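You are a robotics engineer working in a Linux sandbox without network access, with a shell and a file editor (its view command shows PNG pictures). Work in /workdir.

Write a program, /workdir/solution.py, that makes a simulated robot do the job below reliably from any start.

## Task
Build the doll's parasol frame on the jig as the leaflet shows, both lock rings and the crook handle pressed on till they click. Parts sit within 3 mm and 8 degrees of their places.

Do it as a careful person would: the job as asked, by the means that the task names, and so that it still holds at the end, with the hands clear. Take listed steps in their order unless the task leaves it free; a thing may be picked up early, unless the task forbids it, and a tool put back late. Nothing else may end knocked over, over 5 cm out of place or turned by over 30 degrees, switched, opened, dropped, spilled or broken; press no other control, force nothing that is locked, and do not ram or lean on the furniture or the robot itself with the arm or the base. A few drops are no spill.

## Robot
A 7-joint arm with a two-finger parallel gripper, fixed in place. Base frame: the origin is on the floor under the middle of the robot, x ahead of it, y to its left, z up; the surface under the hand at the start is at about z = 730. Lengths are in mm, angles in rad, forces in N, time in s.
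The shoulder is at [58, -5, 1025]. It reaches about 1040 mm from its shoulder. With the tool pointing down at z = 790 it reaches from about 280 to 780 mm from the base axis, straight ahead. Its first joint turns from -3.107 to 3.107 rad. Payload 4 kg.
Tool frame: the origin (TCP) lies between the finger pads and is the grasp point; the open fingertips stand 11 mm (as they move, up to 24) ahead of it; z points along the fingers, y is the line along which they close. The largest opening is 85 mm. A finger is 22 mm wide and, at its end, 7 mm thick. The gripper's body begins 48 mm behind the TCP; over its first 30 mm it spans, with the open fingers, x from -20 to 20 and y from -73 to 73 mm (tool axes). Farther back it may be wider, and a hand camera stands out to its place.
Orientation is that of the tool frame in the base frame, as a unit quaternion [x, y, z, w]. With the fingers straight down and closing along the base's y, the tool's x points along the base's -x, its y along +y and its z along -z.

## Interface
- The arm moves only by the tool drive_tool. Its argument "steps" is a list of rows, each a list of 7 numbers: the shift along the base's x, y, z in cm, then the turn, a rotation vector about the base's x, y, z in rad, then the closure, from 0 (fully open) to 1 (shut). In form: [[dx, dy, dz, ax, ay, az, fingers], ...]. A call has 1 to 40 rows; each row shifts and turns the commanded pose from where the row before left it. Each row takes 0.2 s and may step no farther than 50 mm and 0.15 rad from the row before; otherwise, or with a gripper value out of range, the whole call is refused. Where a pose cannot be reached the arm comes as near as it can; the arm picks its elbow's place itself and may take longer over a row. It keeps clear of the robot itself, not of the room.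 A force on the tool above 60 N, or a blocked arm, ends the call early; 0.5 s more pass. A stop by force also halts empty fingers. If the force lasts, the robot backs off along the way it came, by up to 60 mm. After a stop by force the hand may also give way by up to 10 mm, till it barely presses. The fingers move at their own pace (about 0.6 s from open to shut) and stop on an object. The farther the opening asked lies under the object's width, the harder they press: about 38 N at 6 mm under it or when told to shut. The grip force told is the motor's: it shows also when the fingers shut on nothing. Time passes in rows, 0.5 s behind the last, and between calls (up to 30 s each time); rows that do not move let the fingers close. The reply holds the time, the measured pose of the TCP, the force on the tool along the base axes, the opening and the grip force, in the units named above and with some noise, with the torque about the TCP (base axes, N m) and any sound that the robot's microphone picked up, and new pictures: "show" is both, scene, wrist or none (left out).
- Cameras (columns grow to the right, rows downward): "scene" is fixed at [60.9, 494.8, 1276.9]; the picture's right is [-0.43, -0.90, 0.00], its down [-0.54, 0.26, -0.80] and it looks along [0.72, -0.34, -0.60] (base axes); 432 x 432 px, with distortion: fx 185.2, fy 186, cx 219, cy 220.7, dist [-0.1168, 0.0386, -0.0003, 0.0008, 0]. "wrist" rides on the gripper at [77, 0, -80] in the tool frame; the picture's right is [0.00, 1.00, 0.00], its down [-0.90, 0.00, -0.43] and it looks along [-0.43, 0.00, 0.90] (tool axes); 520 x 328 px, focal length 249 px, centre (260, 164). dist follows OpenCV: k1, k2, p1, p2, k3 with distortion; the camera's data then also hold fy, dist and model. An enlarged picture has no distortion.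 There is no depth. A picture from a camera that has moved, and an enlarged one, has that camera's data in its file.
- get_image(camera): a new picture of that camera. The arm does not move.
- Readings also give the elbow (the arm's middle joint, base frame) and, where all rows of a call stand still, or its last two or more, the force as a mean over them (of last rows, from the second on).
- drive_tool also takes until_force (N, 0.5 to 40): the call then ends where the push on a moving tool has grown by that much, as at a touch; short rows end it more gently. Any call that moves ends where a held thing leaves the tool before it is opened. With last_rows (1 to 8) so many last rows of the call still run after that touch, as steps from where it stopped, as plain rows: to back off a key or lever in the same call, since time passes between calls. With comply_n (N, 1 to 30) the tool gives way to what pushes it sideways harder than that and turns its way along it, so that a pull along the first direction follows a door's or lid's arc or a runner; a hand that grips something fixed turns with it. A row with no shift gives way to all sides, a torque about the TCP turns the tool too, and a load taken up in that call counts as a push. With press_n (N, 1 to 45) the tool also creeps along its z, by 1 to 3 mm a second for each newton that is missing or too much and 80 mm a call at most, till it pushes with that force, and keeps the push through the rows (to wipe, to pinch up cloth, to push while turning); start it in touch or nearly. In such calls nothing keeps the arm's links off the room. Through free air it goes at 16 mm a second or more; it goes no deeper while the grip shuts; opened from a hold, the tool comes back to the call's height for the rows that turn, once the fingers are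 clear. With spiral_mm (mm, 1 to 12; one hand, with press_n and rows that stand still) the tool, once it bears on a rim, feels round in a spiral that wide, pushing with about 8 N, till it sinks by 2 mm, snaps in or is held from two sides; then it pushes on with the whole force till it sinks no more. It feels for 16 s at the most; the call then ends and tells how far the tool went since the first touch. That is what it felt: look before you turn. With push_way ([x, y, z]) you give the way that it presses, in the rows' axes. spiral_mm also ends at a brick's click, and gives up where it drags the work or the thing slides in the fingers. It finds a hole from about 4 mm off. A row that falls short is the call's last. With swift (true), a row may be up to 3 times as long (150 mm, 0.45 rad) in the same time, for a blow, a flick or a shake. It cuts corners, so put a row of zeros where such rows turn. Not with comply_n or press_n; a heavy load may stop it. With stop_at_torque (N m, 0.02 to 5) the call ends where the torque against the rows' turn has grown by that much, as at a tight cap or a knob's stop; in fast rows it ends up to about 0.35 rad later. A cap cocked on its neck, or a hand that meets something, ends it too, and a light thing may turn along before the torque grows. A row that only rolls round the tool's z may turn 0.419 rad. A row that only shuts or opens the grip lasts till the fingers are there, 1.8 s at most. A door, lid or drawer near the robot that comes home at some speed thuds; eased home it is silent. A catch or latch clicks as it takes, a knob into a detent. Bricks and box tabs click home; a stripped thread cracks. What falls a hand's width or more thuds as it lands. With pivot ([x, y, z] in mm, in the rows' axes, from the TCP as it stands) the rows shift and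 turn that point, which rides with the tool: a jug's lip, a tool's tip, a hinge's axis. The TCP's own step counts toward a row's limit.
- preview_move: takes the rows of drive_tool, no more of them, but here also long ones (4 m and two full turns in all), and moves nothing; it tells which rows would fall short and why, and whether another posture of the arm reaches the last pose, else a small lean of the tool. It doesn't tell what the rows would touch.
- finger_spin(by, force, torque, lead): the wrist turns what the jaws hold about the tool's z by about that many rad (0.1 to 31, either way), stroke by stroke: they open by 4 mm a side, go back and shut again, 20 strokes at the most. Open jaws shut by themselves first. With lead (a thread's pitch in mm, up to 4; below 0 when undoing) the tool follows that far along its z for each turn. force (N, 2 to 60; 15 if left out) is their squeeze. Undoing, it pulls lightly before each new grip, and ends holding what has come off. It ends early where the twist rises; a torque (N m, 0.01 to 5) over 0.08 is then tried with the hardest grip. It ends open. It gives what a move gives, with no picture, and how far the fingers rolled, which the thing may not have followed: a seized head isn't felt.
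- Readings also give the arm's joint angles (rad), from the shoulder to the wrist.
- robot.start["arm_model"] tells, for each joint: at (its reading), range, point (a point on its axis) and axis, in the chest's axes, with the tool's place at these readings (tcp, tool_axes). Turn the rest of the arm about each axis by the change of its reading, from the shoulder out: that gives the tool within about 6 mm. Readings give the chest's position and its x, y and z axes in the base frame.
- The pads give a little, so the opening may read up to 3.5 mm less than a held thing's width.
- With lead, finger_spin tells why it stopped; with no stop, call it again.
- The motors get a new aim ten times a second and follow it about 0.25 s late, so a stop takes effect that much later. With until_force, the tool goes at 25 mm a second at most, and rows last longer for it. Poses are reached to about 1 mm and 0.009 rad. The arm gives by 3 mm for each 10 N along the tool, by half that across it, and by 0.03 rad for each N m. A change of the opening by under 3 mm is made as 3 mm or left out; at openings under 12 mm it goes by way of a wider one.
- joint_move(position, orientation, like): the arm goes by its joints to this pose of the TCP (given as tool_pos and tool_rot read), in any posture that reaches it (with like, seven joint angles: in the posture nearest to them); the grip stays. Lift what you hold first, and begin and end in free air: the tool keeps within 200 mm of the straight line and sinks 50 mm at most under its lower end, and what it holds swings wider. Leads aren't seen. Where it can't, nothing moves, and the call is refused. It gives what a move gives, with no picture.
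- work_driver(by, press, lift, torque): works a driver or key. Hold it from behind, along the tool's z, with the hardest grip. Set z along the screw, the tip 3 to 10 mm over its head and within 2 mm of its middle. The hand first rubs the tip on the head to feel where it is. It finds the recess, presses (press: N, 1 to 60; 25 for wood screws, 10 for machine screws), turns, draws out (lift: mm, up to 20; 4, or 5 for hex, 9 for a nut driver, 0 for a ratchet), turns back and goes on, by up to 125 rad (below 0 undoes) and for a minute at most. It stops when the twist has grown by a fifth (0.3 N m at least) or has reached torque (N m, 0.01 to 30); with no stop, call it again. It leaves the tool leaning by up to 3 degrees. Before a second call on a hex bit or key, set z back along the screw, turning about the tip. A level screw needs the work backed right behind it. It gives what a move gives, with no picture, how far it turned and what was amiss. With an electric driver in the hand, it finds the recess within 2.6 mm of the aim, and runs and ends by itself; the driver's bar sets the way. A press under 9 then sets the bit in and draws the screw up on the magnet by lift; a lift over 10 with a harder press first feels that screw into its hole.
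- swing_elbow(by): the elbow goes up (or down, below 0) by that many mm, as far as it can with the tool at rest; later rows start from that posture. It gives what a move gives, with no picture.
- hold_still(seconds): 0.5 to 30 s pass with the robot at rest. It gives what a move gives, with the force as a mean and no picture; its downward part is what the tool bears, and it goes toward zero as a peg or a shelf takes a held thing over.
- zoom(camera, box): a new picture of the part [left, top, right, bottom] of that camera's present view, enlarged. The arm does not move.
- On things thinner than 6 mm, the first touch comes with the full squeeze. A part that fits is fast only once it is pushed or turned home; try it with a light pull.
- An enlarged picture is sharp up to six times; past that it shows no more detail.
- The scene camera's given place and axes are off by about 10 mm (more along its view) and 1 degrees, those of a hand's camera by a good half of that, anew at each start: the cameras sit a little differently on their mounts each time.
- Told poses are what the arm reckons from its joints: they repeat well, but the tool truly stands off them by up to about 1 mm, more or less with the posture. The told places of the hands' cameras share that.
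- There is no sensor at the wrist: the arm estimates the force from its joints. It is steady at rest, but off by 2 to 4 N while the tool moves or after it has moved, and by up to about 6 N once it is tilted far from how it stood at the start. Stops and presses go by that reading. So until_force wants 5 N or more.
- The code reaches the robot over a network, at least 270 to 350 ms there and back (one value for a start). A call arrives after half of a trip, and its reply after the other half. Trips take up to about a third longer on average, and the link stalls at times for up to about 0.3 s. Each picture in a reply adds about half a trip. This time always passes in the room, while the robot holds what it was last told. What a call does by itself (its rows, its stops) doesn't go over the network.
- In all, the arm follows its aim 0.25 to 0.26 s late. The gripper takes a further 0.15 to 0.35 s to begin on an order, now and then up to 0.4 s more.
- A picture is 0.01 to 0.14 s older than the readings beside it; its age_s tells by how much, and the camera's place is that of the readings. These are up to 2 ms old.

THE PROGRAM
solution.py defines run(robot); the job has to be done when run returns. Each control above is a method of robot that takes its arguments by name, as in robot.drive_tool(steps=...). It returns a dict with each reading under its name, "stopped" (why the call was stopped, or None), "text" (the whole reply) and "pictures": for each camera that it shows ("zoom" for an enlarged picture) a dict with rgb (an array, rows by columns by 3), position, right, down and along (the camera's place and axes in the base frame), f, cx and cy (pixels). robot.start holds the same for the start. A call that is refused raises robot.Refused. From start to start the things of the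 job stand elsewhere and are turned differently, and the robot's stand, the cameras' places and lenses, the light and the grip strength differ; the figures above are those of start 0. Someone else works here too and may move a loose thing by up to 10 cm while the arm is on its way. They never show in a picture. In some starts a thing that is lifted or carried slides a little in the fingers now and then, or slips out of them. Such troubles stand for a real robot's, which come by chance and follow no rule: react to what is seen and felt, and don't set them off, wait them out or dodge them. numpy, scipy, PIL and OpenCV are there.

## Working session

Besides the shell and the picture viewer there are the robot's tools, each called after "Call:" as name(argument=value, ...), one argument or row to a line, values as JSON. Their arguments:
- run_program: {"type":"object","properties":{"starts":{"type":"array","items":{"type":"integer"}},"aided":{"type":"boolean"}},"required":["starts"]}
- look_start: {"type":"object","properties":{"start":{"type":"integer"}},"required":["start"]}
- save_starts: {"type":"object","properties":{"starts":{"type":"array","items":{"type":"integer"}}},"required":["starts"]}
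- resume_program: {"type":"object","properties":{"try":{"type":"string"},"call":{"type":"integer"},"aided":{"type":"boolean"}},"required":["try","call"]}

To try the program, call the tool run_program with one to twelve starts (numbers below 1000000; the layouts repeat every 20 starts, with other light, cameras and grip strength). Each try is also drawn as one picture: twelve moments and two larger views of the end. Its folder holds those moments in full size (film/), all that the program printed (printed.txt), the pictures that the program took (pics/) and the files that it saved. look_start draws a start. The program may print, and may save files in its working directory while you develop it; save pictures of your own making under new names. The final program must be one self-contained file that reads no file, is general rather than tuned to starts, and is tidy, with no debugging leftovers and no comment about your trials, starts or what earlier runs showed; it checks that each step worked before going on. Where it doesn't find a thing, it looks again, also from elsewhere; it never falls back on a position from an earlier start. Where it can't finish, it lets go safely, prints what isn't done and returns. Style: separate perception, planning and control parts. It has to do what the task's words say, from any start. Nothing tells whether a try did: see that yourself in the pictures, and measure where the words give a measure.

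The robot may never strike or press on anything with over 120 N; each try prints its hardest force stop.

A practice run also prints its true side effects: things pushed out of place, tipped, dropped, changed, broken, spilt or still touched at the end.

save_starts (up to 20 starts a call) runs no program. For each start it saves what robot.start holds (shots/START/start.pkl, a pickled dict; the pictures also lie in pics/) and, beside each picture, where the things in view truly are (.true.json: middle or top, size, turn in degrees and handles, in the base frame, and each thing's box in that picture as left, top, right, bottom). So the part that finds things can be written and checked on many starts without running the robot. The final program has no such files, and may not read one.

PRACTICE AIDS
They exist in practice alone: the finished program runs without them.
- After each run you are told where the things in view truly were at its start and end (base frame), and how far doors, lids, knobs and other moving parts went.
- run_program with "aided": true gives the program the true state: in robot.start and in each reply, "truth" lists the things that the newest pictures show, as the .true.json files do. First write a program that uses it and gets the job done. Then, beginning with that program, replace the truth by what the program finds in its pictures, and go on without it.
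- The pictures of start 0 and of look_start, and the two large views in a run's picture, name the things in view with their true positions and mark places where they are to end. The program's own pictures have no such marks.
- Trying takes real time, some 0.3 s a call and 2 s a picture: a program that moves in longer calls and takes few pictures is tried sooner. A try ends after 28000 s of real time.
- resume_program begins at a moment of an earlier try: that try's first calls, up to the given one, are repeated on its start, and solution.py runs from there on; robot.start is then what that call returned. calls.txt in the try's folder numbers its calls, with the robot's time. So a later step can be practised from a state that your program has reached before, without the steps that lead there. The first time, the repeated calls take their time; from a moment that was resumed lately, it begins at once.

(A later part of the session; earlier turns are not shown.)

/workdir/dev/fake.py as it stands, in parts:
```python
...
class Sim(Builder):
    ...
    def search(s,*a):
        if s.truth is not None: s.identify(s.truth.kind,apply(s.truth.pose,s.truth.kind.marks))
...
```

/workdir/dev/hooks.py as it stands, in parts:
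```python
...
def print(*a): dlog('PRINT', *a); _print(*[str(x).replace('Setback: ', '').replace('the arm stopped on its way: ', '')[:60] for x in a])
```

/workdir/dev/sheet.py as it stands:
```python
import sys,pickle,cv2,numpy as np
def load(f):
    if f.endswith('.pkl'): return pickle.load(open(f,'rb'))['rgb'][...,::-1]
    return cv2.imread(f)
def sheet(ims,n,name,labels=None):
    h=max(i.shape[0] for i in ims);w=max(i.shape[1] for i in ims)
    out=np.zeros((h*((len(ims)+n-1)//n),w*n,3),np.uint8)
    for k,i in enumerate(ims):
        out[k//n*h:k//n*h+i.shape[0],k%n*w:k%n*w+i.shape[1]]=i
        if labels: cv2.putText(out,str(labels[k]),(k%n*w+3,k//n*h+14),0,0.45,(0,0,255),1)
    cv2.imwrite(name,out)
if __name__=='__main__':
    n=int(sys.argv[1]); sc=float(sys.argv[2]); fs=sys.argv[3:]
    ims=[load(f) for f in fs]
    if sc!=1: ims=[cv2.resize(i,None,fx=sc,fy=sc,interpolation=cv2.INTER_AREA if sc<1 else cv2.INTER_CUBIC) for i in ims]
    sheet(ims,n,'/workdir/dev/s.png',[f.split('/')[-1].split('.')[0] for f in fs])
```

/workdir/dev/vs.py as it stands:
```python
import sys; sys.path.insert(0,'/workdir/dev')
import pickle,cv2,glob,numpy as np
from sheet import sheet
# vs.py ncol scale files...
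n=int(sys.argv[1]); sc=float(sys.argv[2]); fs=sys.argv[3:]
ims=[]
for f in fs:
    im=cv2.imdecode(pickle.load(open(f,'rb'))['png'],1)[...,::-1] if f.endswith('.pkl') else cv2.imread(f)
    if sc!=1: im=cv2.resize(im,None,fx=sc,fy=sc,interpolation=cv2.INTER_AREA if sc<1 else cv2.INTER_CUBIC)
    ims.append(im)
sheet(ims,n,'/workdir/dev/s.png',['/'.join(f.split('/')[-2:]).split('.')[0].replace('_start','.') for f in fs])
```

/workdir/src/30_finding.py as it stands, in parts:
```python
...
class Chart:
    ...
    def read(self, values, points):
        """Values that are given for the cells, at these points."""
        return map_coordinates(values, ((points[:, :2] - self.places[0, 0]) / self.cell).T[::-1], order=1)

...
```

```bash
cd /workdir && ls runs/029_start18 runs/029_start18/film && sed -n 1,80p runs/029_start18/log.txt | cut -c1-220
```

```text
runs/029_start18:
calls.txt
f001a_track_jig_jig.jpg
f001b_track_jig_jig.jpg
f002a_track_jig_jig.jpg
f002b_track_jig_jig.jpg
f009_take_lockring.jpg
f010_sight_lockring.jpg
f014a_locate_lockring.jpg
f014b_locate_lockring.jpg
f015a_locate_lockring.jpg
f015b_locate_lockring.jpg
f016a_locate_lockring.jpg
f016b_locate_lockring.jpg
f017a_track_jig_jig.jpg
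f017b_track_jig_jig.jpg
f018a_track_jig_jig.jpg
f018b_track_jig_jig.jpg
f021a_review_rib.jpg
f021b_review_rib.jpg
f022a_examine_rib.jpg
f022b_examine_rib.jpg
f023a_polish_rib.jpg
f023b_polish_rib.jpg
f024a_review_rib.jpg
f024b_review_rib.jpg
f025a_examine_rib.jpg
f025b_examine_rib.jpg
f026a_polish_rib.jpg
f026b_polish_rib.jpg
f027a_review_rib.jpg
f027b_review_rib.jpg
f028a_examine_rib.jpg
f028b_examine_rib.jpg
f029a_polish_rib.jpg
f029b_polish_rib.jpg
f030_review_rib.jpg
f031a_examine_rib.jpg
f031b_examine_rib.jpg
f032a_polish_rib.jpg
f032b_polish_rib.jpg
f033_review_rib.jpg
f034a_examine_rib.jpg
f034b_examine_rib.jpg
f035a_polish_rib.jpg
f035b_polish_rib.jpg
f036a_review_rib.jpg
f036b_review_rib.jpg
f037a_examine_rib.jpg
f037b_examine_rib.jpg
f038a_polish_rib.jpg
f038b_polish_rib.jpg
f039a_track_jig_jig.jpg
f039b_track_jig_jig.jpg
f040a_track_jig_jig.jpg
f040b_track_jig_jig.jpg
f041a_examine_rib.jpg
f041b_examine_rib.jpg
f042a_polish_rib.jpg
f042b_polish_rib.jpg
f045a_locate_lockring.jpg
f045b_locate_lockring.jpg
f046a_polish_lockring.jpg
f046b_polish_lockring.jpg
f046c_polish_lockring.jpg
f047a_locate_lockring.jpg
f047b_locate_lockring.jpg
f048a_locate_rib.jpg
f048b_locate_rib.jpg
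f049a_polish_rib.jpg
f049b_polish_rib.jpg
f049c_polish_rib.jpg
f050a_locate_rib.jpg
f050b_locate_rib.jpg
f051a_locate_rib.jpg
f051b_locate_rib.jpg
f052a_locate_rib.jpg
f052b_locate_rib.jpg
f053a_locate_rib.jpg
f053b_locate_rib.jpg
f054a_polish_rib.jpg
f054b_polish_rib.jpg
f054c_polish_rib.jpg
f055a_locate_rib.jpg
f055b_locate_rib.jpg
f056a_locate_rib.jpg
f056b_locate_rib.jpg
f057a_polish_rib.jpg
f057b_polish_rib.jpg
f057c_polish_rib.jpg
f058a_locate_rib.jpg
f058b_locate_rib.jpg
f059a_locate_rib.jpg
f059b_locate_rib.jpg
f060a_polish_rib.jpg
f060b_polish_rib.jpg
f060c_polish_rib.jpg
f061a_locate_rib.jpg
f061b_locate_rib.jpg
f062a_locate_rib.jpg
f062b_locate_rib.jpg
f063a_polish_rib.jpg
f063b_polish_rib.jpg
f063c_polish_rib.jpg
f064a_locate_rib.jpg
f064b_locate_rib.jpg
f065a_locate_lockring.jpg
f065b_locate_lockring.jpg
f066a_polish_lockring.jpg
f066b_polish_lockring.jpg
f066c_polish_lockring.jpg
f067a_locate_rib.jpg
f067b_locate_rib.jpg
f068a_locate_rib.jpg
f068b_locate_rib.jpg
f069a_locate_rib.jpg
f069b_locate_rib.jpg
f070a_locate_rib.jpg
f070b_locate_rib.jpg
f071a_locate_rib.jpg
f071b_locate_rib.jpg
f072a_locate_rib.jpg
f072b_locate_rib.jpg
f073a_locate_rib.jpg
f073b_locate_rib.jpg
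f074a_locate_rib.jpg
f074b_locate_rib.jpg
f075a_locate_rib.jpg
f075b_locate_rib.jpg
f076a_locate_rib.jpg
f076b_locate_rib.jpg
f077a_locate_rib.jpg
f077b_locate_rib.jpg
f078a_locate_rib.jpg
f078b_locate_rib.jpg
f079a_track_jig_jig.jpg
f079b_track_jig_jig.jpg
f080a_track_jig_jig.jpg
f080b_track_jig_jig.jpg
f081a_examine_rib.jpg
f081b_examine_rib.jpg
f082a_polish_rib.jpg
f082b_polish_rib.jpg
f087a_locate_rib.jpg
f087b_locate_rib.jpg
f088a_locate_rib.jpg
f088b_locate_rib.jpg
f089a_polish_rib.jpg
f089b_polish_rib.jpg
f089c_polish_rib.jpg
f090a_locate_rib.jpg
f090b_locate_rib.jpg
f091a_locate_rib.jpg
f091b_locate_rib.jpg
f092a_polish_rib.jpg
f092b_polish_rib.jpg
f092c_polish_rib.jpg
f093a_locate_rib.jpg
f093b_locate_rib.jpg
f094a_locate_rib.jpg
f094b_locate_rib.jpg
f095a_locate_rib.jpg
f095b_locate_rib.jpg
f096a_locate_rib.jpg
f096b_locate_rib.jpg
f097a_polish_rib.jpg
f097b_polish_rib.jpg
f097c_polish_rib.jpg
f098a_locate_rib.jpg
f098b_locate_rib.jpg
f099a_locate_rib.jpg
f099b_locate_rib.jpg
f100a_polish_rib.jpg
f100b_polish_rib.jpg
f100c_polish_rib.jpg
f101a_locate_rib.jpg
f101b_locate_rib.jpg
f102a_locate_rib.jpg
f102b_locate_rib.jpg
f103a_locate_rib.jpg
f103b_locate_rib.jpg
f104a_locate_rib.jpg
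f104b_locate_rib.jpg
f105a_polish_rib.jpg
f105b_polish_rib.jpg
f105c_polish_rib.jpg
f106a_locate_rib.jpg
f106b_locate_rib.jpg
f107a_locate_rib.jpg
f107b_locate_rib.jpg
f108a_polish_rib.jpg
f108b_polish_rib.jpg
f108c_polish_rib.jpg
f109a_locate_rib.jpg
f109b_locate_rib.jpg
f110a_locate_rib.jpg
f110b_locate_rib.jpg
f111a_locate_rib.jpg
f111b_locate_rib.jpg
f112a_locate_rib.jpg
f112b_locate_rib.jpg
f113a_locate_rib.jpg
f113b_locate_rib.jpg
f114a_locate_rib.jpg
f114b_locate_rib.jpg
f115a_locate_rib.jpg
f115b_locate_rib.jpg
f116a_locate_rib.jpg
f116b_locate_rib.jpg
f117a_locate_rib.jpg
f117b_locate_rib.jpg
f118a_locate_rib.jpg
f118b_locate_rib.jpg
f119a_locate_rib.jpg
f119b_locate_rib.jpg
f120a_locate_rib.jpg
f120b_locate_rib.jpg
f121_take_rib.jpg
f122a_polish_rib.jpg
f122b_polish_rib.jpg
f129a_locate_rib.jpg
f129b_locate_rib.jpg
f130a_polish_rib.jpg
f130b_polish_rib.jpg
f130c_polish_rib.jpg
f131a_locate_rib.jpg
f131b_locate_rib.jpg
f132a_locate_rib.jpg
f132b_locate_rib.jpg
f133a_locate_rib.jpg
f133b_locate_rib.jpg
f134a_locate_rib.jpg
f134b_locate_rib.jpg
f135a_locate_rib.jpg
f135b_locate_rib.jpg
f136a_locate_rib.jpg
f136b_locate_rib.jpg
f137a_locate_rib.jpg
f137b_locate_rib.jpg
f138a_locate_rib.jpg
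f138b_locate_rib.jpg
f139a_polish_rib.jpg
f139b_polish_rib.jpg
f139c_polish_rib.jpg
f140a_locate_rib.jpg
f140b_locate_rib.jpg
f141a_locate_rib.jpg
f141b_locate_rib.jpg
f142a_locate_rib.jpg
f142b_locate_rib.jpg
f143a_locate_rib.jpg
f143b_locate_rib.jpg
f144a_locate_rib.jpg
f144b_locate_rib.jpg
f145a_locate_rib.jpg
f145b_locate_rib.jpg
f146a_locate_rib.jpg
f146b_locate_rib.jpg
f147a_locate_rib.jpg
f147b_locate_rib.jpg
f148_take_rib.jpg
f149_sight_rib.jpg
f150a_locate_rib.jpg
f150b_locate_rib.jpg
f151a_polish_rib.jpg
f151b_polish_rib.jpg
f151c_polish_rib.jpg
f152_take_rib.jpg
f153_sight_rib.jpg
f154a_locate_rib.jpg
f154b_locate_rib.jpg
f155a_polish_rib.jpg
f155b_polish_rib.jpg
f155c_polish_rib.jpg
f156_take_rib.jpg
f157_sight_rib.jpg
f158_check_place_rib.jpg
film
film.png
log.txt
pics
printed.txt
solution.py
v001.pkl
v002.pkl
v003.pkl
v004.pkl
v005.pkl
v006.pkl
v007.pkl
v008.pkl
v009.pkl
v010.pkl
v011.pkl
v012.pkl
v013.pkl
v014.pkl
v015.pkl
v016.pkl
v017.pkl
v018.pkl
v019.pkl
v020.pkl
v021.pkl
v022.pkl
v023.pkl
v024.pkl
v025.pkl
v026.pkl
v027.pkl
v028.pkl
v029.pkl
v030.pkl
v031.pkl
v032.pkl
v033.pkl
v034.pkl
v035.pkl
v036.pkl
v037.pkl
v038.pkl
v039.pkl
v040.pkl
v041.pkl
v042.pkl
v043.pkl
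v044.pkl
v045.pkl
v046.pkl
v047.pkl
v048.pkl
v049.pkl
v050.pkl
v051.pkl
v052.pkl
v053.pkl
v054.pkl
v055.pkl
v056.pkl
v057.pkl
v058.pkl
v059.pkl
v060.pkl
v061.pkl
v062.pkl
v063.pkl
v064.pkl
v065.pkl
v066.pkl
v067.pkl
v068.pkl
v069.pkl
v070.pkl
v071.pkl
v072.pkl
v073.pkl
v074.pkl
v075.pkl
v076.pkl
v077.pkl
v078.pkl
v079.pkl
v080.pkl
v081.pkl
v082.pkl
v083.pkl
v084.pkl
v085.pkl
v086.pkl
v087.pkl
v088.pkl
v089.pkl
v090.pkl
v091.pkl
v092.pkl
v093.pkl
v094.pkl
v095.pkl
v096.pkl
v097.pkl
v098.pkl
v099.pkl
v100.pkl
v101.pkl
v102.pkl
v103.pkl
v104.pkl
v105.pkl
v106.pkl
v107.pkl
v108.pkl
v109.pkl
v110.pkl
v111.pkl
v112.pkl
v113.pkl
v114.pkl
v115.pkl
v116.pkl
v117.pkl
v118.pkl
v119.pkl
v120.pkl
v121.pkl
v122.pkl
v123.pkl
v124.pkl
v125.pkl
v126.pkl
v127.pkl
v128.pkl
v129.pkl
v130.pkl
v131.pkl
v132.pkl
v133.pkl
v134.pkl
v135.pkl
v136.pkl
v137.pkl
v138.pkl
v139.pkl
v140.pkl
v141.pkl
v142.pkl
v143.pkl
v144.pkl
v145.pkl
v146.pkl
v147.pkl
v148.pkl
v149.pkl
v150.pkl
v151.pkl
v152.pkl
v153.pkl
v154.pkl
v155.pkl
v156.pkl
v157.pkl
v158.pkl
v159.pkl
v160.pkl
v161.pkl
v162.pkl
v163.pkl
v164.pkl
v165.pkl
v166.pkl
v167.pkl
v168.pkl
v169.pkl
v170.pkl
v171.pkl
v172.pkl
v173.pkl
v174.pkl
v175.pkl
v176.pkl
v177.pkl
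v178.pkl
v179.pkl
v180.pkl
v181.pkl
v182.pkl
v183.pkl
v184.pkl
v185.pkl
v186.pkl
v187.pkl
v188.pkl
v189.pkl
v190.pkl
v191.pkl
v192.pkl
v193.pkl
v194.pkl
v195.pkl
v196.pkl
v197.pkl
v198.pkl
v199.pkl
v200.pkl
v201.pkl
v202.pkl
v203.pkl
v204.pkl
v205.pkl
v206.pkl
v207.pkl
v208.pkl
v209.pkl
v210.pkl
v211.pkl
v212.pkl
v213.pkl
v214.pkl
v215.pkl
v216.pkl
v217.pkl
v218.pkl
v219.pkl
v220.pkl
v221.pkl
v222.pkl
v223.pkl
v224.pkl
v225.pkl
v226.pkl
v227.pkl
v228.pkl
v229.pkl
v230.pkl
v231.pkl
v232.pkl
v233.pkl
v234.pkl
v235.pkl
v236.pkl
v237.pkl

runs/029_start18/film:
00_529s.png
01_621s.png
02_692s.png
03_809s.png
04_951s.png
05_1055s.png
06_1241s.png
07_1380s.png
08_1612s.png
09_1896s.png
10_2105s.png
11_2404s.png
>> advance ========== 7 lock ring
>> inspect 
>> track_jig 
  #1 535.5s drive_tool15 up151  pos [601.8 163.7 943.5] F [-1.2 -1.3  0.4] w 62.1  
  pic1 #2 zoom 1.4 view-aim [-0.39 -0.28  0.33] q [ 0.45  0.69  0.45  1.26 -0.44  1.26 -1.53]
  #3 540.4s drive_tool16 up-0  pos [607.2 171.7 943.8] F [-0.6 -1.2  0.4] w 62.1  
  pic2 #4 zoom 1.4 view-aim [-1.02  0.09  0.64] q [ 0.34  0.82  0.09  0.95 -0.07  1.52  0.  ]
fit1 track_jig jig 0.76 d [-0.2  -0.03  0.    0.    0.    0.03]
fit2 track_jig jig 0.76 d [0. 0. 0. 0. 0. 0.]
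fit3 review rib worth 1.07 edge 0.86 d [ 0.83 -0.01  0.24 -0.36 -0.11  0.17]
fit4 review rib worth 1.11 edge 0.85 d [ 0.21 -0.42 -0.02 -0.31 -0.39 -0.  ]
fit5 review rib worth 1.08 edge 0.81 d [-0.44 -0.25 -0.6  -0.15 -0.17  0.55]
fit6 review rib worth 1.10 edge 0.84 d [ 0.41 -0.33 -0.86  1.39 -0.13  0.12]
fit7 review rib worth 1.06 edge 0.77 d [-0.82  0.17 -0.13  0.91 -0.35  0.06]
fit8 review rib worth 1.14 edge 0.86 d [ 0.46  0.04 -0.2  -0.44 -0.13 -0.31]
>> take lock ring at [ 500. -375.  734.] up [0. 0. 1.] w 50.0 at [ 8.  0. 24.] z [-0.69 -0.   -0.72] cost 2.5 waycost 0.4
  #5 549.2s drive_tool24 up26  pos [ 503.2 -369.   791.8] F [3.2 0.2 0.6] w 62.1  
  pic3 #6 zoom 4.4 view-aim [-1.21 -0.26  0.07] q [-0.21  1.04  0.22  1.34  0.66  1.04  0.97]
fit9 take lockring True d [ 0.28 -0.29 -0.04 -0.07 -0.07  0.  ] | 0.99
  #7 551.1s drive_tool2 up-0  pos [ 504.7 -368.9  792.4] F [ 2.5  0.5 -0.1] w 62.1  
  #8 553.8s drive_tool9 up-5 {'until_force': 8.0} pos [ 504.8 -368.8  754.8] F [ 1.8 -1.   1. ] w 62.1  
  #9 555.8s drive_tool1 up0  pos [ 504.9 -368.8  755.1] F [ 1.8 -1.1  0.9] w 50.1  
  #10 557.8s drive_tool6 up38  pos [ 504.8 -369.1  792.8] F [ 3.9 -1.2 -0.6] w 50.1  
  #11 567.5s drive_tool39 up228  pos [596.7 175.3 961.3] F [ 1.5 -0.1  0.3] w 50.1  
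  pic4 #12 zoom 4.9 view-aim [ 0.23 -0.89  0.72] q [ 0.59  0.64 -0.17  1.55  0.98  1.16  1.11]
  best follow_in_hand lockring 0.83 d [-0.09 -0.04 -0.99 -0.02  0.14 -0.  ] | 0.83 0.83 0.20 0.83 0.83
fit10 sight lockring 0.83 d [-0.05 -0.05 -0.98 -0.02  0.13 -0.  ] jig 0.84 d [ 0.16  0.33 -0.13  0.    0.    0.  ]
    in hand off grip [-0.05 -0.05 -0.98 -0.02  0.13 -0.  ]
  #13 569.9s drive_tool2 up0  pos [597.4 176.1 961.7] F [ 1.5 -1.  -0.4] w 50.1  
  #14 578.3s drive_tool38 up-5 {'until_force': 8.0} pos [597.3 175.9 803.5] F [1.8 0.  4.1] w 50.1  
<< lower ended 0.0 False
  #15 581.9s drive_tool12 up1 {'until_force': 27} pos [597.1 176.3 802.5] F [ 2.1 -0.3  0.7] w 50.1 stopped in row 12: the force on the tool changed by as much as was asked 
  #16 583.2s drive_tool2 up1  pos [596.2 176.  803.1] F [2.6 0.  0.1] w 50.1  
  #17 586.8s drive_tool14 up-1 {'until_force': 34} pos [597.7 174.7 796. ] F [-2.1 -2.7 21.7] w 49.5  
  #18 588.9s drive_tool6 up21  pos [597.4 174.9 802.9] F [ 3.7 -1.7 -2.8] w 49.5  
  #19 593.1s drive_tool17 up-1 {'until_force': 40} pos [597.2 175.5 795.5] F [-4.4 -4.3 28.3] w 49.5  
  #20 595.2s drive_tool6 up25  pos [597.2 175.1 802.3] F [ 5.3 -1.2 -4.1] w 49.5  
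<< press ended 0.0 False
  #21 599.6s drive_tool18 up158  pos [596.6 175.7 962.7] F [ 1.3  0.  -3.2] w 49.5  
>> turn_over 
>> set_down 
  #22 608.8s drive_tool40 up58  pos [ 511.1 -378.9  852.7] F [ 2.8 -0.6  5.2] w 35.1 stopped in row 40: the force on the tool passed its limit at 73 N (the readings are from after the stop) heard: thud, thud, thud | stop
!! set_down: the arm stopped on its way: stopped in row 40: the force on the tool passed its limit at 73 N (the readings are from after the stop); the commanded pose is now the measured one
PRINT Setback: the arm stopped on its way: stopped in row 40: the force on the tool passed its limit at 73 N (the readings are from after the stop); the commanded pose is now the measured one
>> recover 
>> forget lock ring [ 9.  0. 21.]
  #23 610.6s drive_tool5 up30  pos [ 510.9 -377.7  879.6] F [ 1.7 -0.2 -1.3] w 5.1  heard: thud, thud, thud | stops so far: 1, the hardest at 73 N
>> let_go 
  #24 613.8s drive_tool9 up-2  pos [ 500.3 -373.7  844.5] F [ 1.1 -1.1  0.3] w 5.1  stops so far: 1, the hardest at 73 N
  #25 619.3s drive_tool23 up-4 {'until_force': 8.0} pos [ 499.9 -374.3  764.4] F [ 0.9 -1.5  0.7] w 4.8 stopped in row 23: the force on the tool changed by as much as was asked heard: thud, thud | stops so far: 1, the ha
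  #26 620.7s drive_tool1 up0  pos [ 500.2 -373.8  764.4] F [ 1.3 -0.7  1.3] w 20.1  stops so far: 1, the hardest at 73 N
  #27 622.7s drive_tool5 up38  pos [ 500.  -373.8  802.5] F [ 0.3 -0.7 -1.2] w 20.1  stops so far: 1, the hardest at 73 N
  #28 624.9s drive_tool5 up140  pos [ 507.4 -371.1  942.2] F [ 0.5 -1.1 -0.9] w 20.1  stops so far: 1, the hardest at 73 N
  pic5 #29 zoom 1.0 view-aim [-0.37  1.36 -0.24] q [-0.63  0.78  0.04  1.03  0.07  1.4   0.92]
  #30 629.2s drive_tool14 up-0  pos [ 495.4 -353.8  941.7] F [ 1.  -1.9  0.2] w 20.1  stops so far: 1, the hardest at 73 N
  pic6 #31 zoom 1.0 view-aim [-0.52  1.45  0.06] q [-0.81  0.61 -0.33  1.41  0.36  1.04  2.22]
  #32 638.2s drive_tool37 up-0  pos [ 481.4 -379.4  941.1] F [ 0.3 -2.2 -0.2] w 20.1  stops so far: 1, the hardest at 73 N
  pic7 #33 zoom 1.0 view-aim [ 0.11  0.51 -0.02] q [-0.46  0.69  0.65  1.35 -0.6   1.22 -1.68]
fit11 review lockring worth 1.05 edge 0.72 d [-0.17 -0.41 -0.02  0.76  0.55  0.  ]
fit12 review runner worth 1.03 edge 0.74 d [ 0.25  0.38 -0.28 -0.02 -0.19  0.45]
fit13 review tipcup worth 1.07 edge 0.77 d [ 0.37  0.07 -0.34 -0.55 -0.64  0.  ]
>> identify lock ring [[494.0, -389.0, 734.0]]
  #34 641.5s drive_tool6 up-9  pos [ 513.6 -394.3  837.6] F [ 0.7 -1.4  0.7] w 20.1  stops so far: 1, the hardest at 73 N
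  pic8 #35 zoom 2.6 view-aim [-0.9   0.68 -0.84] q [-0.36  0.91  0.75  1.34 -0.73  1.07 -2.18]
  #36 646.7s drive_tool14 up2  pos [ 495.7 -386.9  841. ] F [-0.2 -0.6 -0.9] w 20.1  stops so far: 1, the hardest at 73 N
  pic9 #37 zoom 2.6 view-aim [0.6  0.72 0.32] q [-0.7   0.95  0.34  1.08 -0.5   1.35 -0.74]
fit14 locate lock ring none mid [ 508.61 -383.07  755.13] up [1.   0.   0.06] cpu 1.1 | 0.30/0.29/0 0.30/0.29/10 0.30/0.29/9 0.29/0.28/10 0.29/0.28/8 0.29/0.28/14
>> identify lock ring [[524.0, -119.0, 860.0]]
  #38 652.5s drive_tool16 up124  pos [ 504.3 -118.   965.1] F [-0.4 -1.2  0.4] w 20.1  stops so far: 1, the hardest at 73 N
  pic10 #39 zoom 2.6 view-aim [0.69 1.18 0.07] q [-0.25  0.5  -0.01  1.47  0.03  1.27  0.24]
  #40 656.9s drive_tool14 up2  pos [ 524.1 -116.4  966.7] F [-0.4 -1.4  0.3] w 20.1  stops so far: 1, the hardest at 73 N
  pic11 #41 zoom 2.6 view-aim [-0.61  0.74 -0.23] q [-0.24  0.55  0.29  1.44 -0.41  1.34 -0.95]
fit15 locate lock ring none mid [ 486.47 -141.32  856.11] up [0.97 0.   0.26] cpu 1.2 | 0.41/0.40/0 0.30/0.26/30 0.24/0.23/18 0.23/0.20/32 0.22/0.20/10 0.21/0.17/36
>> overview 
  #42 663.8s drive_tool21 up183  pos [ 401.4 -362.2 1149.6] F [-1.4 -1.7 -0.4] w 84.9  stops so far: 1, the hardest at 73 N
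  pic12 #43 zoom 1.0 view-aim [-0.31  0.14 -0.45] q [-1.08  0.53 -0.02  0.9  -0.42  1.83  1.81]
  #44 667.4s drive_tool7 up0  pos [ 516.8 -158.6 1149.3] F [-1.2 -1.4  0.1] w 84.9  stops so far: 1, the hardest at 73 N
  pic13 #45 zoom 1.0 view-aim [-0.15  0.15 -0.25] q [-0.69  0.48 -0.18  0.99 -0.34  1.76  1.75]
  #46 670.3s drive_tool7 up0  pos [ 535.6   74.2 1149.6] F [-1.2 -2.7 -0.4] w 84.9  stops so far: 1, the hardest at 73 N
  pic14 #47 zoom 1.0 view-aim [ 0.21 -0.43 -0.29] q [-0.29  0.48 -0.34  1.02 -0.28  1.72  1.66]
```

```bash
cd /workdir && python3 dev/vs.py 2 1.0 runs/029_start18/f009_take_lockring.jpg runs/029_start18/f010_sight_lockring.jpg runs/029_start18/f017a_track_jig_jig.jpg runs/029_start18/film/01_621s.png
```

```text
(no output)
```

View /workdir/dev/s.png

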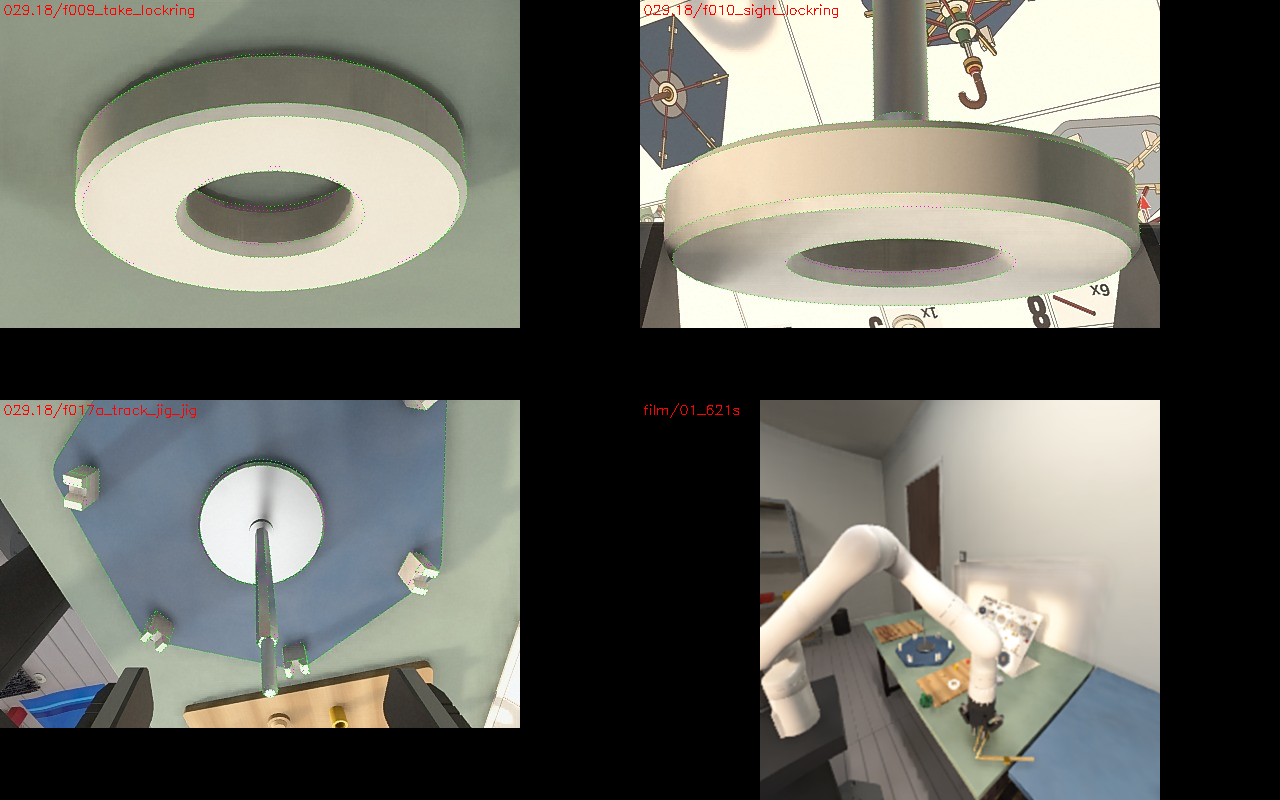

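```bash
cd /workdir && cat > dev/presses.py <<'E'
import glob,re,sys
rows=[]
for f in sorted(glob.glob('runs/02[2-9]_start*/log.txt')+glob.glob('runs/0[3-9]*_start*/log.txt')):
    L=open(f).read().split('\n')
    step=''
    for i,l in enumerate(L):
        if l.startswith('>> advance'): step=l[20:].strip()
        if "{'until_force': 27}" in l:
            # previous lowering
            j=i-1
            while j>0 and 'drive_tool' not in L[j]: j-=1
            low=[x for x in L[j:i] if x.startswith('<< lower')]
            def z(l):
                m=re.search(r'pos \[([^\]]*)\] F \[([^\]]*)\] w ([\d.]+)',l); return float(m[1].split()[2]),float(m[2].split()[2]),float(m[3])
            s=f"{f.split('/')[1]:14s} {step:14s} low {z(L[j])} {low[0][3:] if low else ''} |"
            k=i
            while k<len(L) and 'drive_tool' in L[k]:
                if 'until_force' in L[k]: s+=f" {re.search(r'force.: (\d+)',L[k])[1]}:{z(L[k])}{' SNAP' if 'snap' in L[k] else ''}"
                elif 'snap' in L[k]: s+=' (snap)'
                k+=1
                if k-i>6 or L[k].startswith('<<'): break
            if 'ring' in step: print(s[:230])
E
python3 dev/presses.py
```

```text
022_start0     = 7 lock ring  low (805.1, 5.9, 49.5) lower ended 1.2 [] | 27:(800.9, 27.3, 49.5) SNAP
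022_start0     = 16 lock ring low (850.4, 5.1, 50.2) lower ended 0.9 [] | 27:(847.8, 27.8, 50.2) SNAP
022_start1     = 7 lock ring  low (805.7, 5.3, 49.6) lower ended 1.5 [] | 27:(800.4, 22.8, 49.6) SNAP
022_start1     = 16 lock ring low (851.1, 4.1, 49.6) lower ended 1.0 [] | 27:(847.3, 22.6, 49.6) SNAP
022_start10    = 7 lock ring  low (804.3, 5.1, 50.0) lower ended 1.5 [] | 27:(800.2, 26.4, 50.0) SNAP
022_start10    = 16 lock ring low (850.7, 4.4, 49.6) lower ended 1.1 [] | 27:(846.5, 25.2, 50.0) SNAP
022_start15    = 7 lock ring  low (804.9, 4.1, 50.0) lower ended 1.4 [] | 27:(800.0, 23.3, 50.0) SNAP
022_start17    = 7 lock ring  low (804.6, 5.8, 50.0) lower ended 1.3 [] | 27:(800.6, 26.1, 49.6) SNAP
022_start17    = 16 lock ring low (851.7, 5.8, 50.0) lower ended 1.3 [] | 27:(848.2, 26.1, 50.0) SNAP
022_start2     = 7 lock ring  low (804.2, 5.8, 49.9) lower ended 0.8 [] | 27:(801.0, 29.3, 49.9) SNAP
022_start2     = 16 lock ring low (851.6, 4.5, 49.9) lower ended 1.1 [] | 27:(849.5, 27.7, 49.9) SNAP
022_start6     = 7 lock ring  low (804.9, 1.5, 49.5) lower ended 2.1 [] | 27:(800.6, 26.1, 49.5) SNAP
022_start7     = 7 lock ring  low (805.6, 5.5, 50.0) lower ended 1.6 [] | 27:(801.8, 25.2, 50.0) SNAP
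022_start7     = 16 lock ring low (851.6, 4.7, 50.0) lower ended 1.6 [] | 27:(848.7, 25.2, 50.0) SNAP
023_start0     = 7 lock ring  low (802.3, 1.0, 49.5) lower ended 0.6 [] | 27:(801.5, 0.4, 50.2) 34:(795.8, 27.0, 49.5) 40:(795.1, 35.8, 49.5)
023_start15    = 7 lock ring  low (805.2, 5.2, 50.0) lower ended 2.1 [] | 27:(800.6, 27.3, 50.0) SNAP
023_start3     = 7 lock ring  low (803.3, 3.5, 50.0) lower ended 0.5 [] | 27:(799.9, 21.8, 50.0) 34:(799.7, 24.2, 50.0) 40:(799.1, 29.8, 50.4)
023_start3     = 16 lock ring low (851.4, 6.0, 49.7) lower ended 1.2 [] | 27:(847.3, 24.3, 49.7) SNAP
025_start11    = 7 lock ring  low (805.0, -1.8, 49.6) lower ended 1.1 [] | 27:(799.6, 24.0, 49.6) SNAP
025_start11    = 16 lock ring low (850.9, 4.8, 50.0) lower ended 1.4 [] | 27:(845.9, 20.9, 50.0) SNAP
025_start4     = 7 lock ring  low (805.4, 3.2, 50.0) lower ended 1.9 [] | 27:(799.8, 28.6, 50.0) SNAP
025_start4     = 16 lock ring low (851.8, 1.2, 50.0) lower ended 1.6 [] | 27:(846.9, 2.9, 50.0) SNAP
025_start5     = 7 lock ring  low (805.2, 7.3, 49.6) lower ended 1.3 [] | 27:(800.6, 26.6, 49.9) SNAP
025_start5     = 16 lock ring low (850.6, 7.3, 49.6) lower ended 1.1 [] | 27:(846.6, 26.4, 49.6) SNAP
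025_start6     = 7 lock ring  low (805.5, 5.4, 49.9) lower ended 1.8 [] | 27:(801.3, 25.3, 49.9) SNAP
025_start6     = 16 lock ring low (852.4, 5.9, 49.9) lower ended 1.4 [] | 27:(847.2, 23.4, 49.9) SNAP
025_start8     = 7 lock ring  low (805.0, 6.0, 50.1) lower ended 1.3 [] | 27:(800.2, 25.5, 50.1) SNAP
025_start9     = 7 lock ring  low (807.1, 1.7, 49.6) lower ended 3.7 [] | 27:(803.4, 2.5, 50.0) SNAP
025_start9     = 16 lock ring low (851.1, 6.6, 50.0) lower ended 1.1 [] | 27:(846.1, 27.5, 50.0) SNAP
026_start12    = 7 lock ring  low (803.9, 4.8, 49.7) lower ended 1.1 [] | 27:(800.7, 25.1, 49.7) SNAP
026_start12    = 16 lock ring low (851.6, 4.9, 49.7) lower ended 1.3 [] | 27:(849.7, 26.2, 49.7) SNAP
026_start13    = 7 lock ring  low (805.2, 3.8, 50.0) lower ended 1.2 [] | 27:(803.9, 2.2, 50.0) SNAP
026_start13    = 16 lock ring low (851.7, 0.9, 50.0) lower ended 1.4 [] | 27:(850.6, 2.0, 50.0) SNAP
026_start14    = 7 lock ring  low (805.3, 6.5, 50.0) lower ended 1.6 [] | 27:(800.0, 26.5, 50.0) SNAP
026_start14    = 16 lock ring low (852.0, 4.1, 49.7) lower ended 1.4 [] | 27:(846.0, 23.3, 49.7) SNAP
026_start16    = 7 lock ring  low (804.9, 3.2, 49.6) lower ended 1.1 [] | 27:(800.5, 21.4, 49.6) SNAP
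026_start16    = 16 lock ring low (850.9, 3.1, 50.0) lower ended 1.1 [] | 27:(848.1, 22.0, 50.0) SNAP
026_start19    = 7 lock ring  low (804.9, 3.6, 49.9) lower ended 1.2 [] | 27:(801.0, 24.0, 49.9) SNAP
026_start19    = 16 lock ring low (851.2, 4.6, 49.9) lower ended 1.1 [] | 27:(849.7, 27.8, 49.9) SNAP
027_start0     = 7 lock ring  low (804.9, 2.1, 49.5) lower ended 1.4 [] | 27:(803.8, 1.6, 49.5) SNAP
027_start0     = 16 lock ring low (851.3, 6.0, 49.5) lower ended 1.5 [] | 27:(846.3, 25.6, 49.5) SNAP
027_start10    = 7 lock ring  low (804.6, 2.4, 50.0) lower ended 1.7 [] | 27:(798.9, 20.1, 50.0) SNAP
027_start10    = 16 lock ring low (851.4, 2.9, 50.0) lower ended 1.8 [] | 27:(845.9, 22.8, 50.0) SNAP
027_start12    = 7 lock ring  low (803.8, 4.6, 49.9) lower ended 1.5 [] | 27:(800.1, 25.3, 49.9) SNAP
027_start12    = 16 lock ring low (851.1, 4.1, 49.9) lower ended 1.1 [] | 27:(848.0, 23.8, 49.9) SNAP
027_start18    = 7 lock ring  low (803.5, 5.6, 50.1) lower ended 0.2 [] | 27:(800.5, 25.9, 50.1) 34:(800.3, 28.3, 50.1) 40:(799.7, 35.4, 50.1)
027_start18    = 16 lock ring low (850.6, 6.0, 50.1) lower ended 1.3 [] | 27:(846.5, 23.7, 50.1) SNAP
027_start3     = 7 lock ring  low (804.9, 4.4, 49.7) lower ended 1.2 [] | 27:(803.2, 25.6, 49.7) SNAP
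027_start3     = 16 lock ring low (850.9, 2.2, 49.7) lower ended 1.3 [] | 27:(846.1, 19.7, 49.7) SNAP
027_start7     = 7 lock ring  low (804.1, 5.6, 49.7) lower ended 1.9 [] | 27:(798.1, 22.8, 49.7) SNAP
027_start7     = 16 lock ring low (849.7, 7.1, 50.0) lower ended 1.5 [] | 27:(844.0, 24.3, 50.0) SNAP
028_start18    = 7 lock ring  low (804.8, 4.2, 50.1) lower ended 1.7 False | 27:(801.4, 25.0, 50.1) SNAP
029_start18    = 7 lock ring  low (803.5, 4.1, 50.1) lower ended 0.0 False | 27:(802.5, 0.7, 50.1) 34:(796.0, 21.7, 49.5) 40:(795.5, 28.3, 49.5)
```

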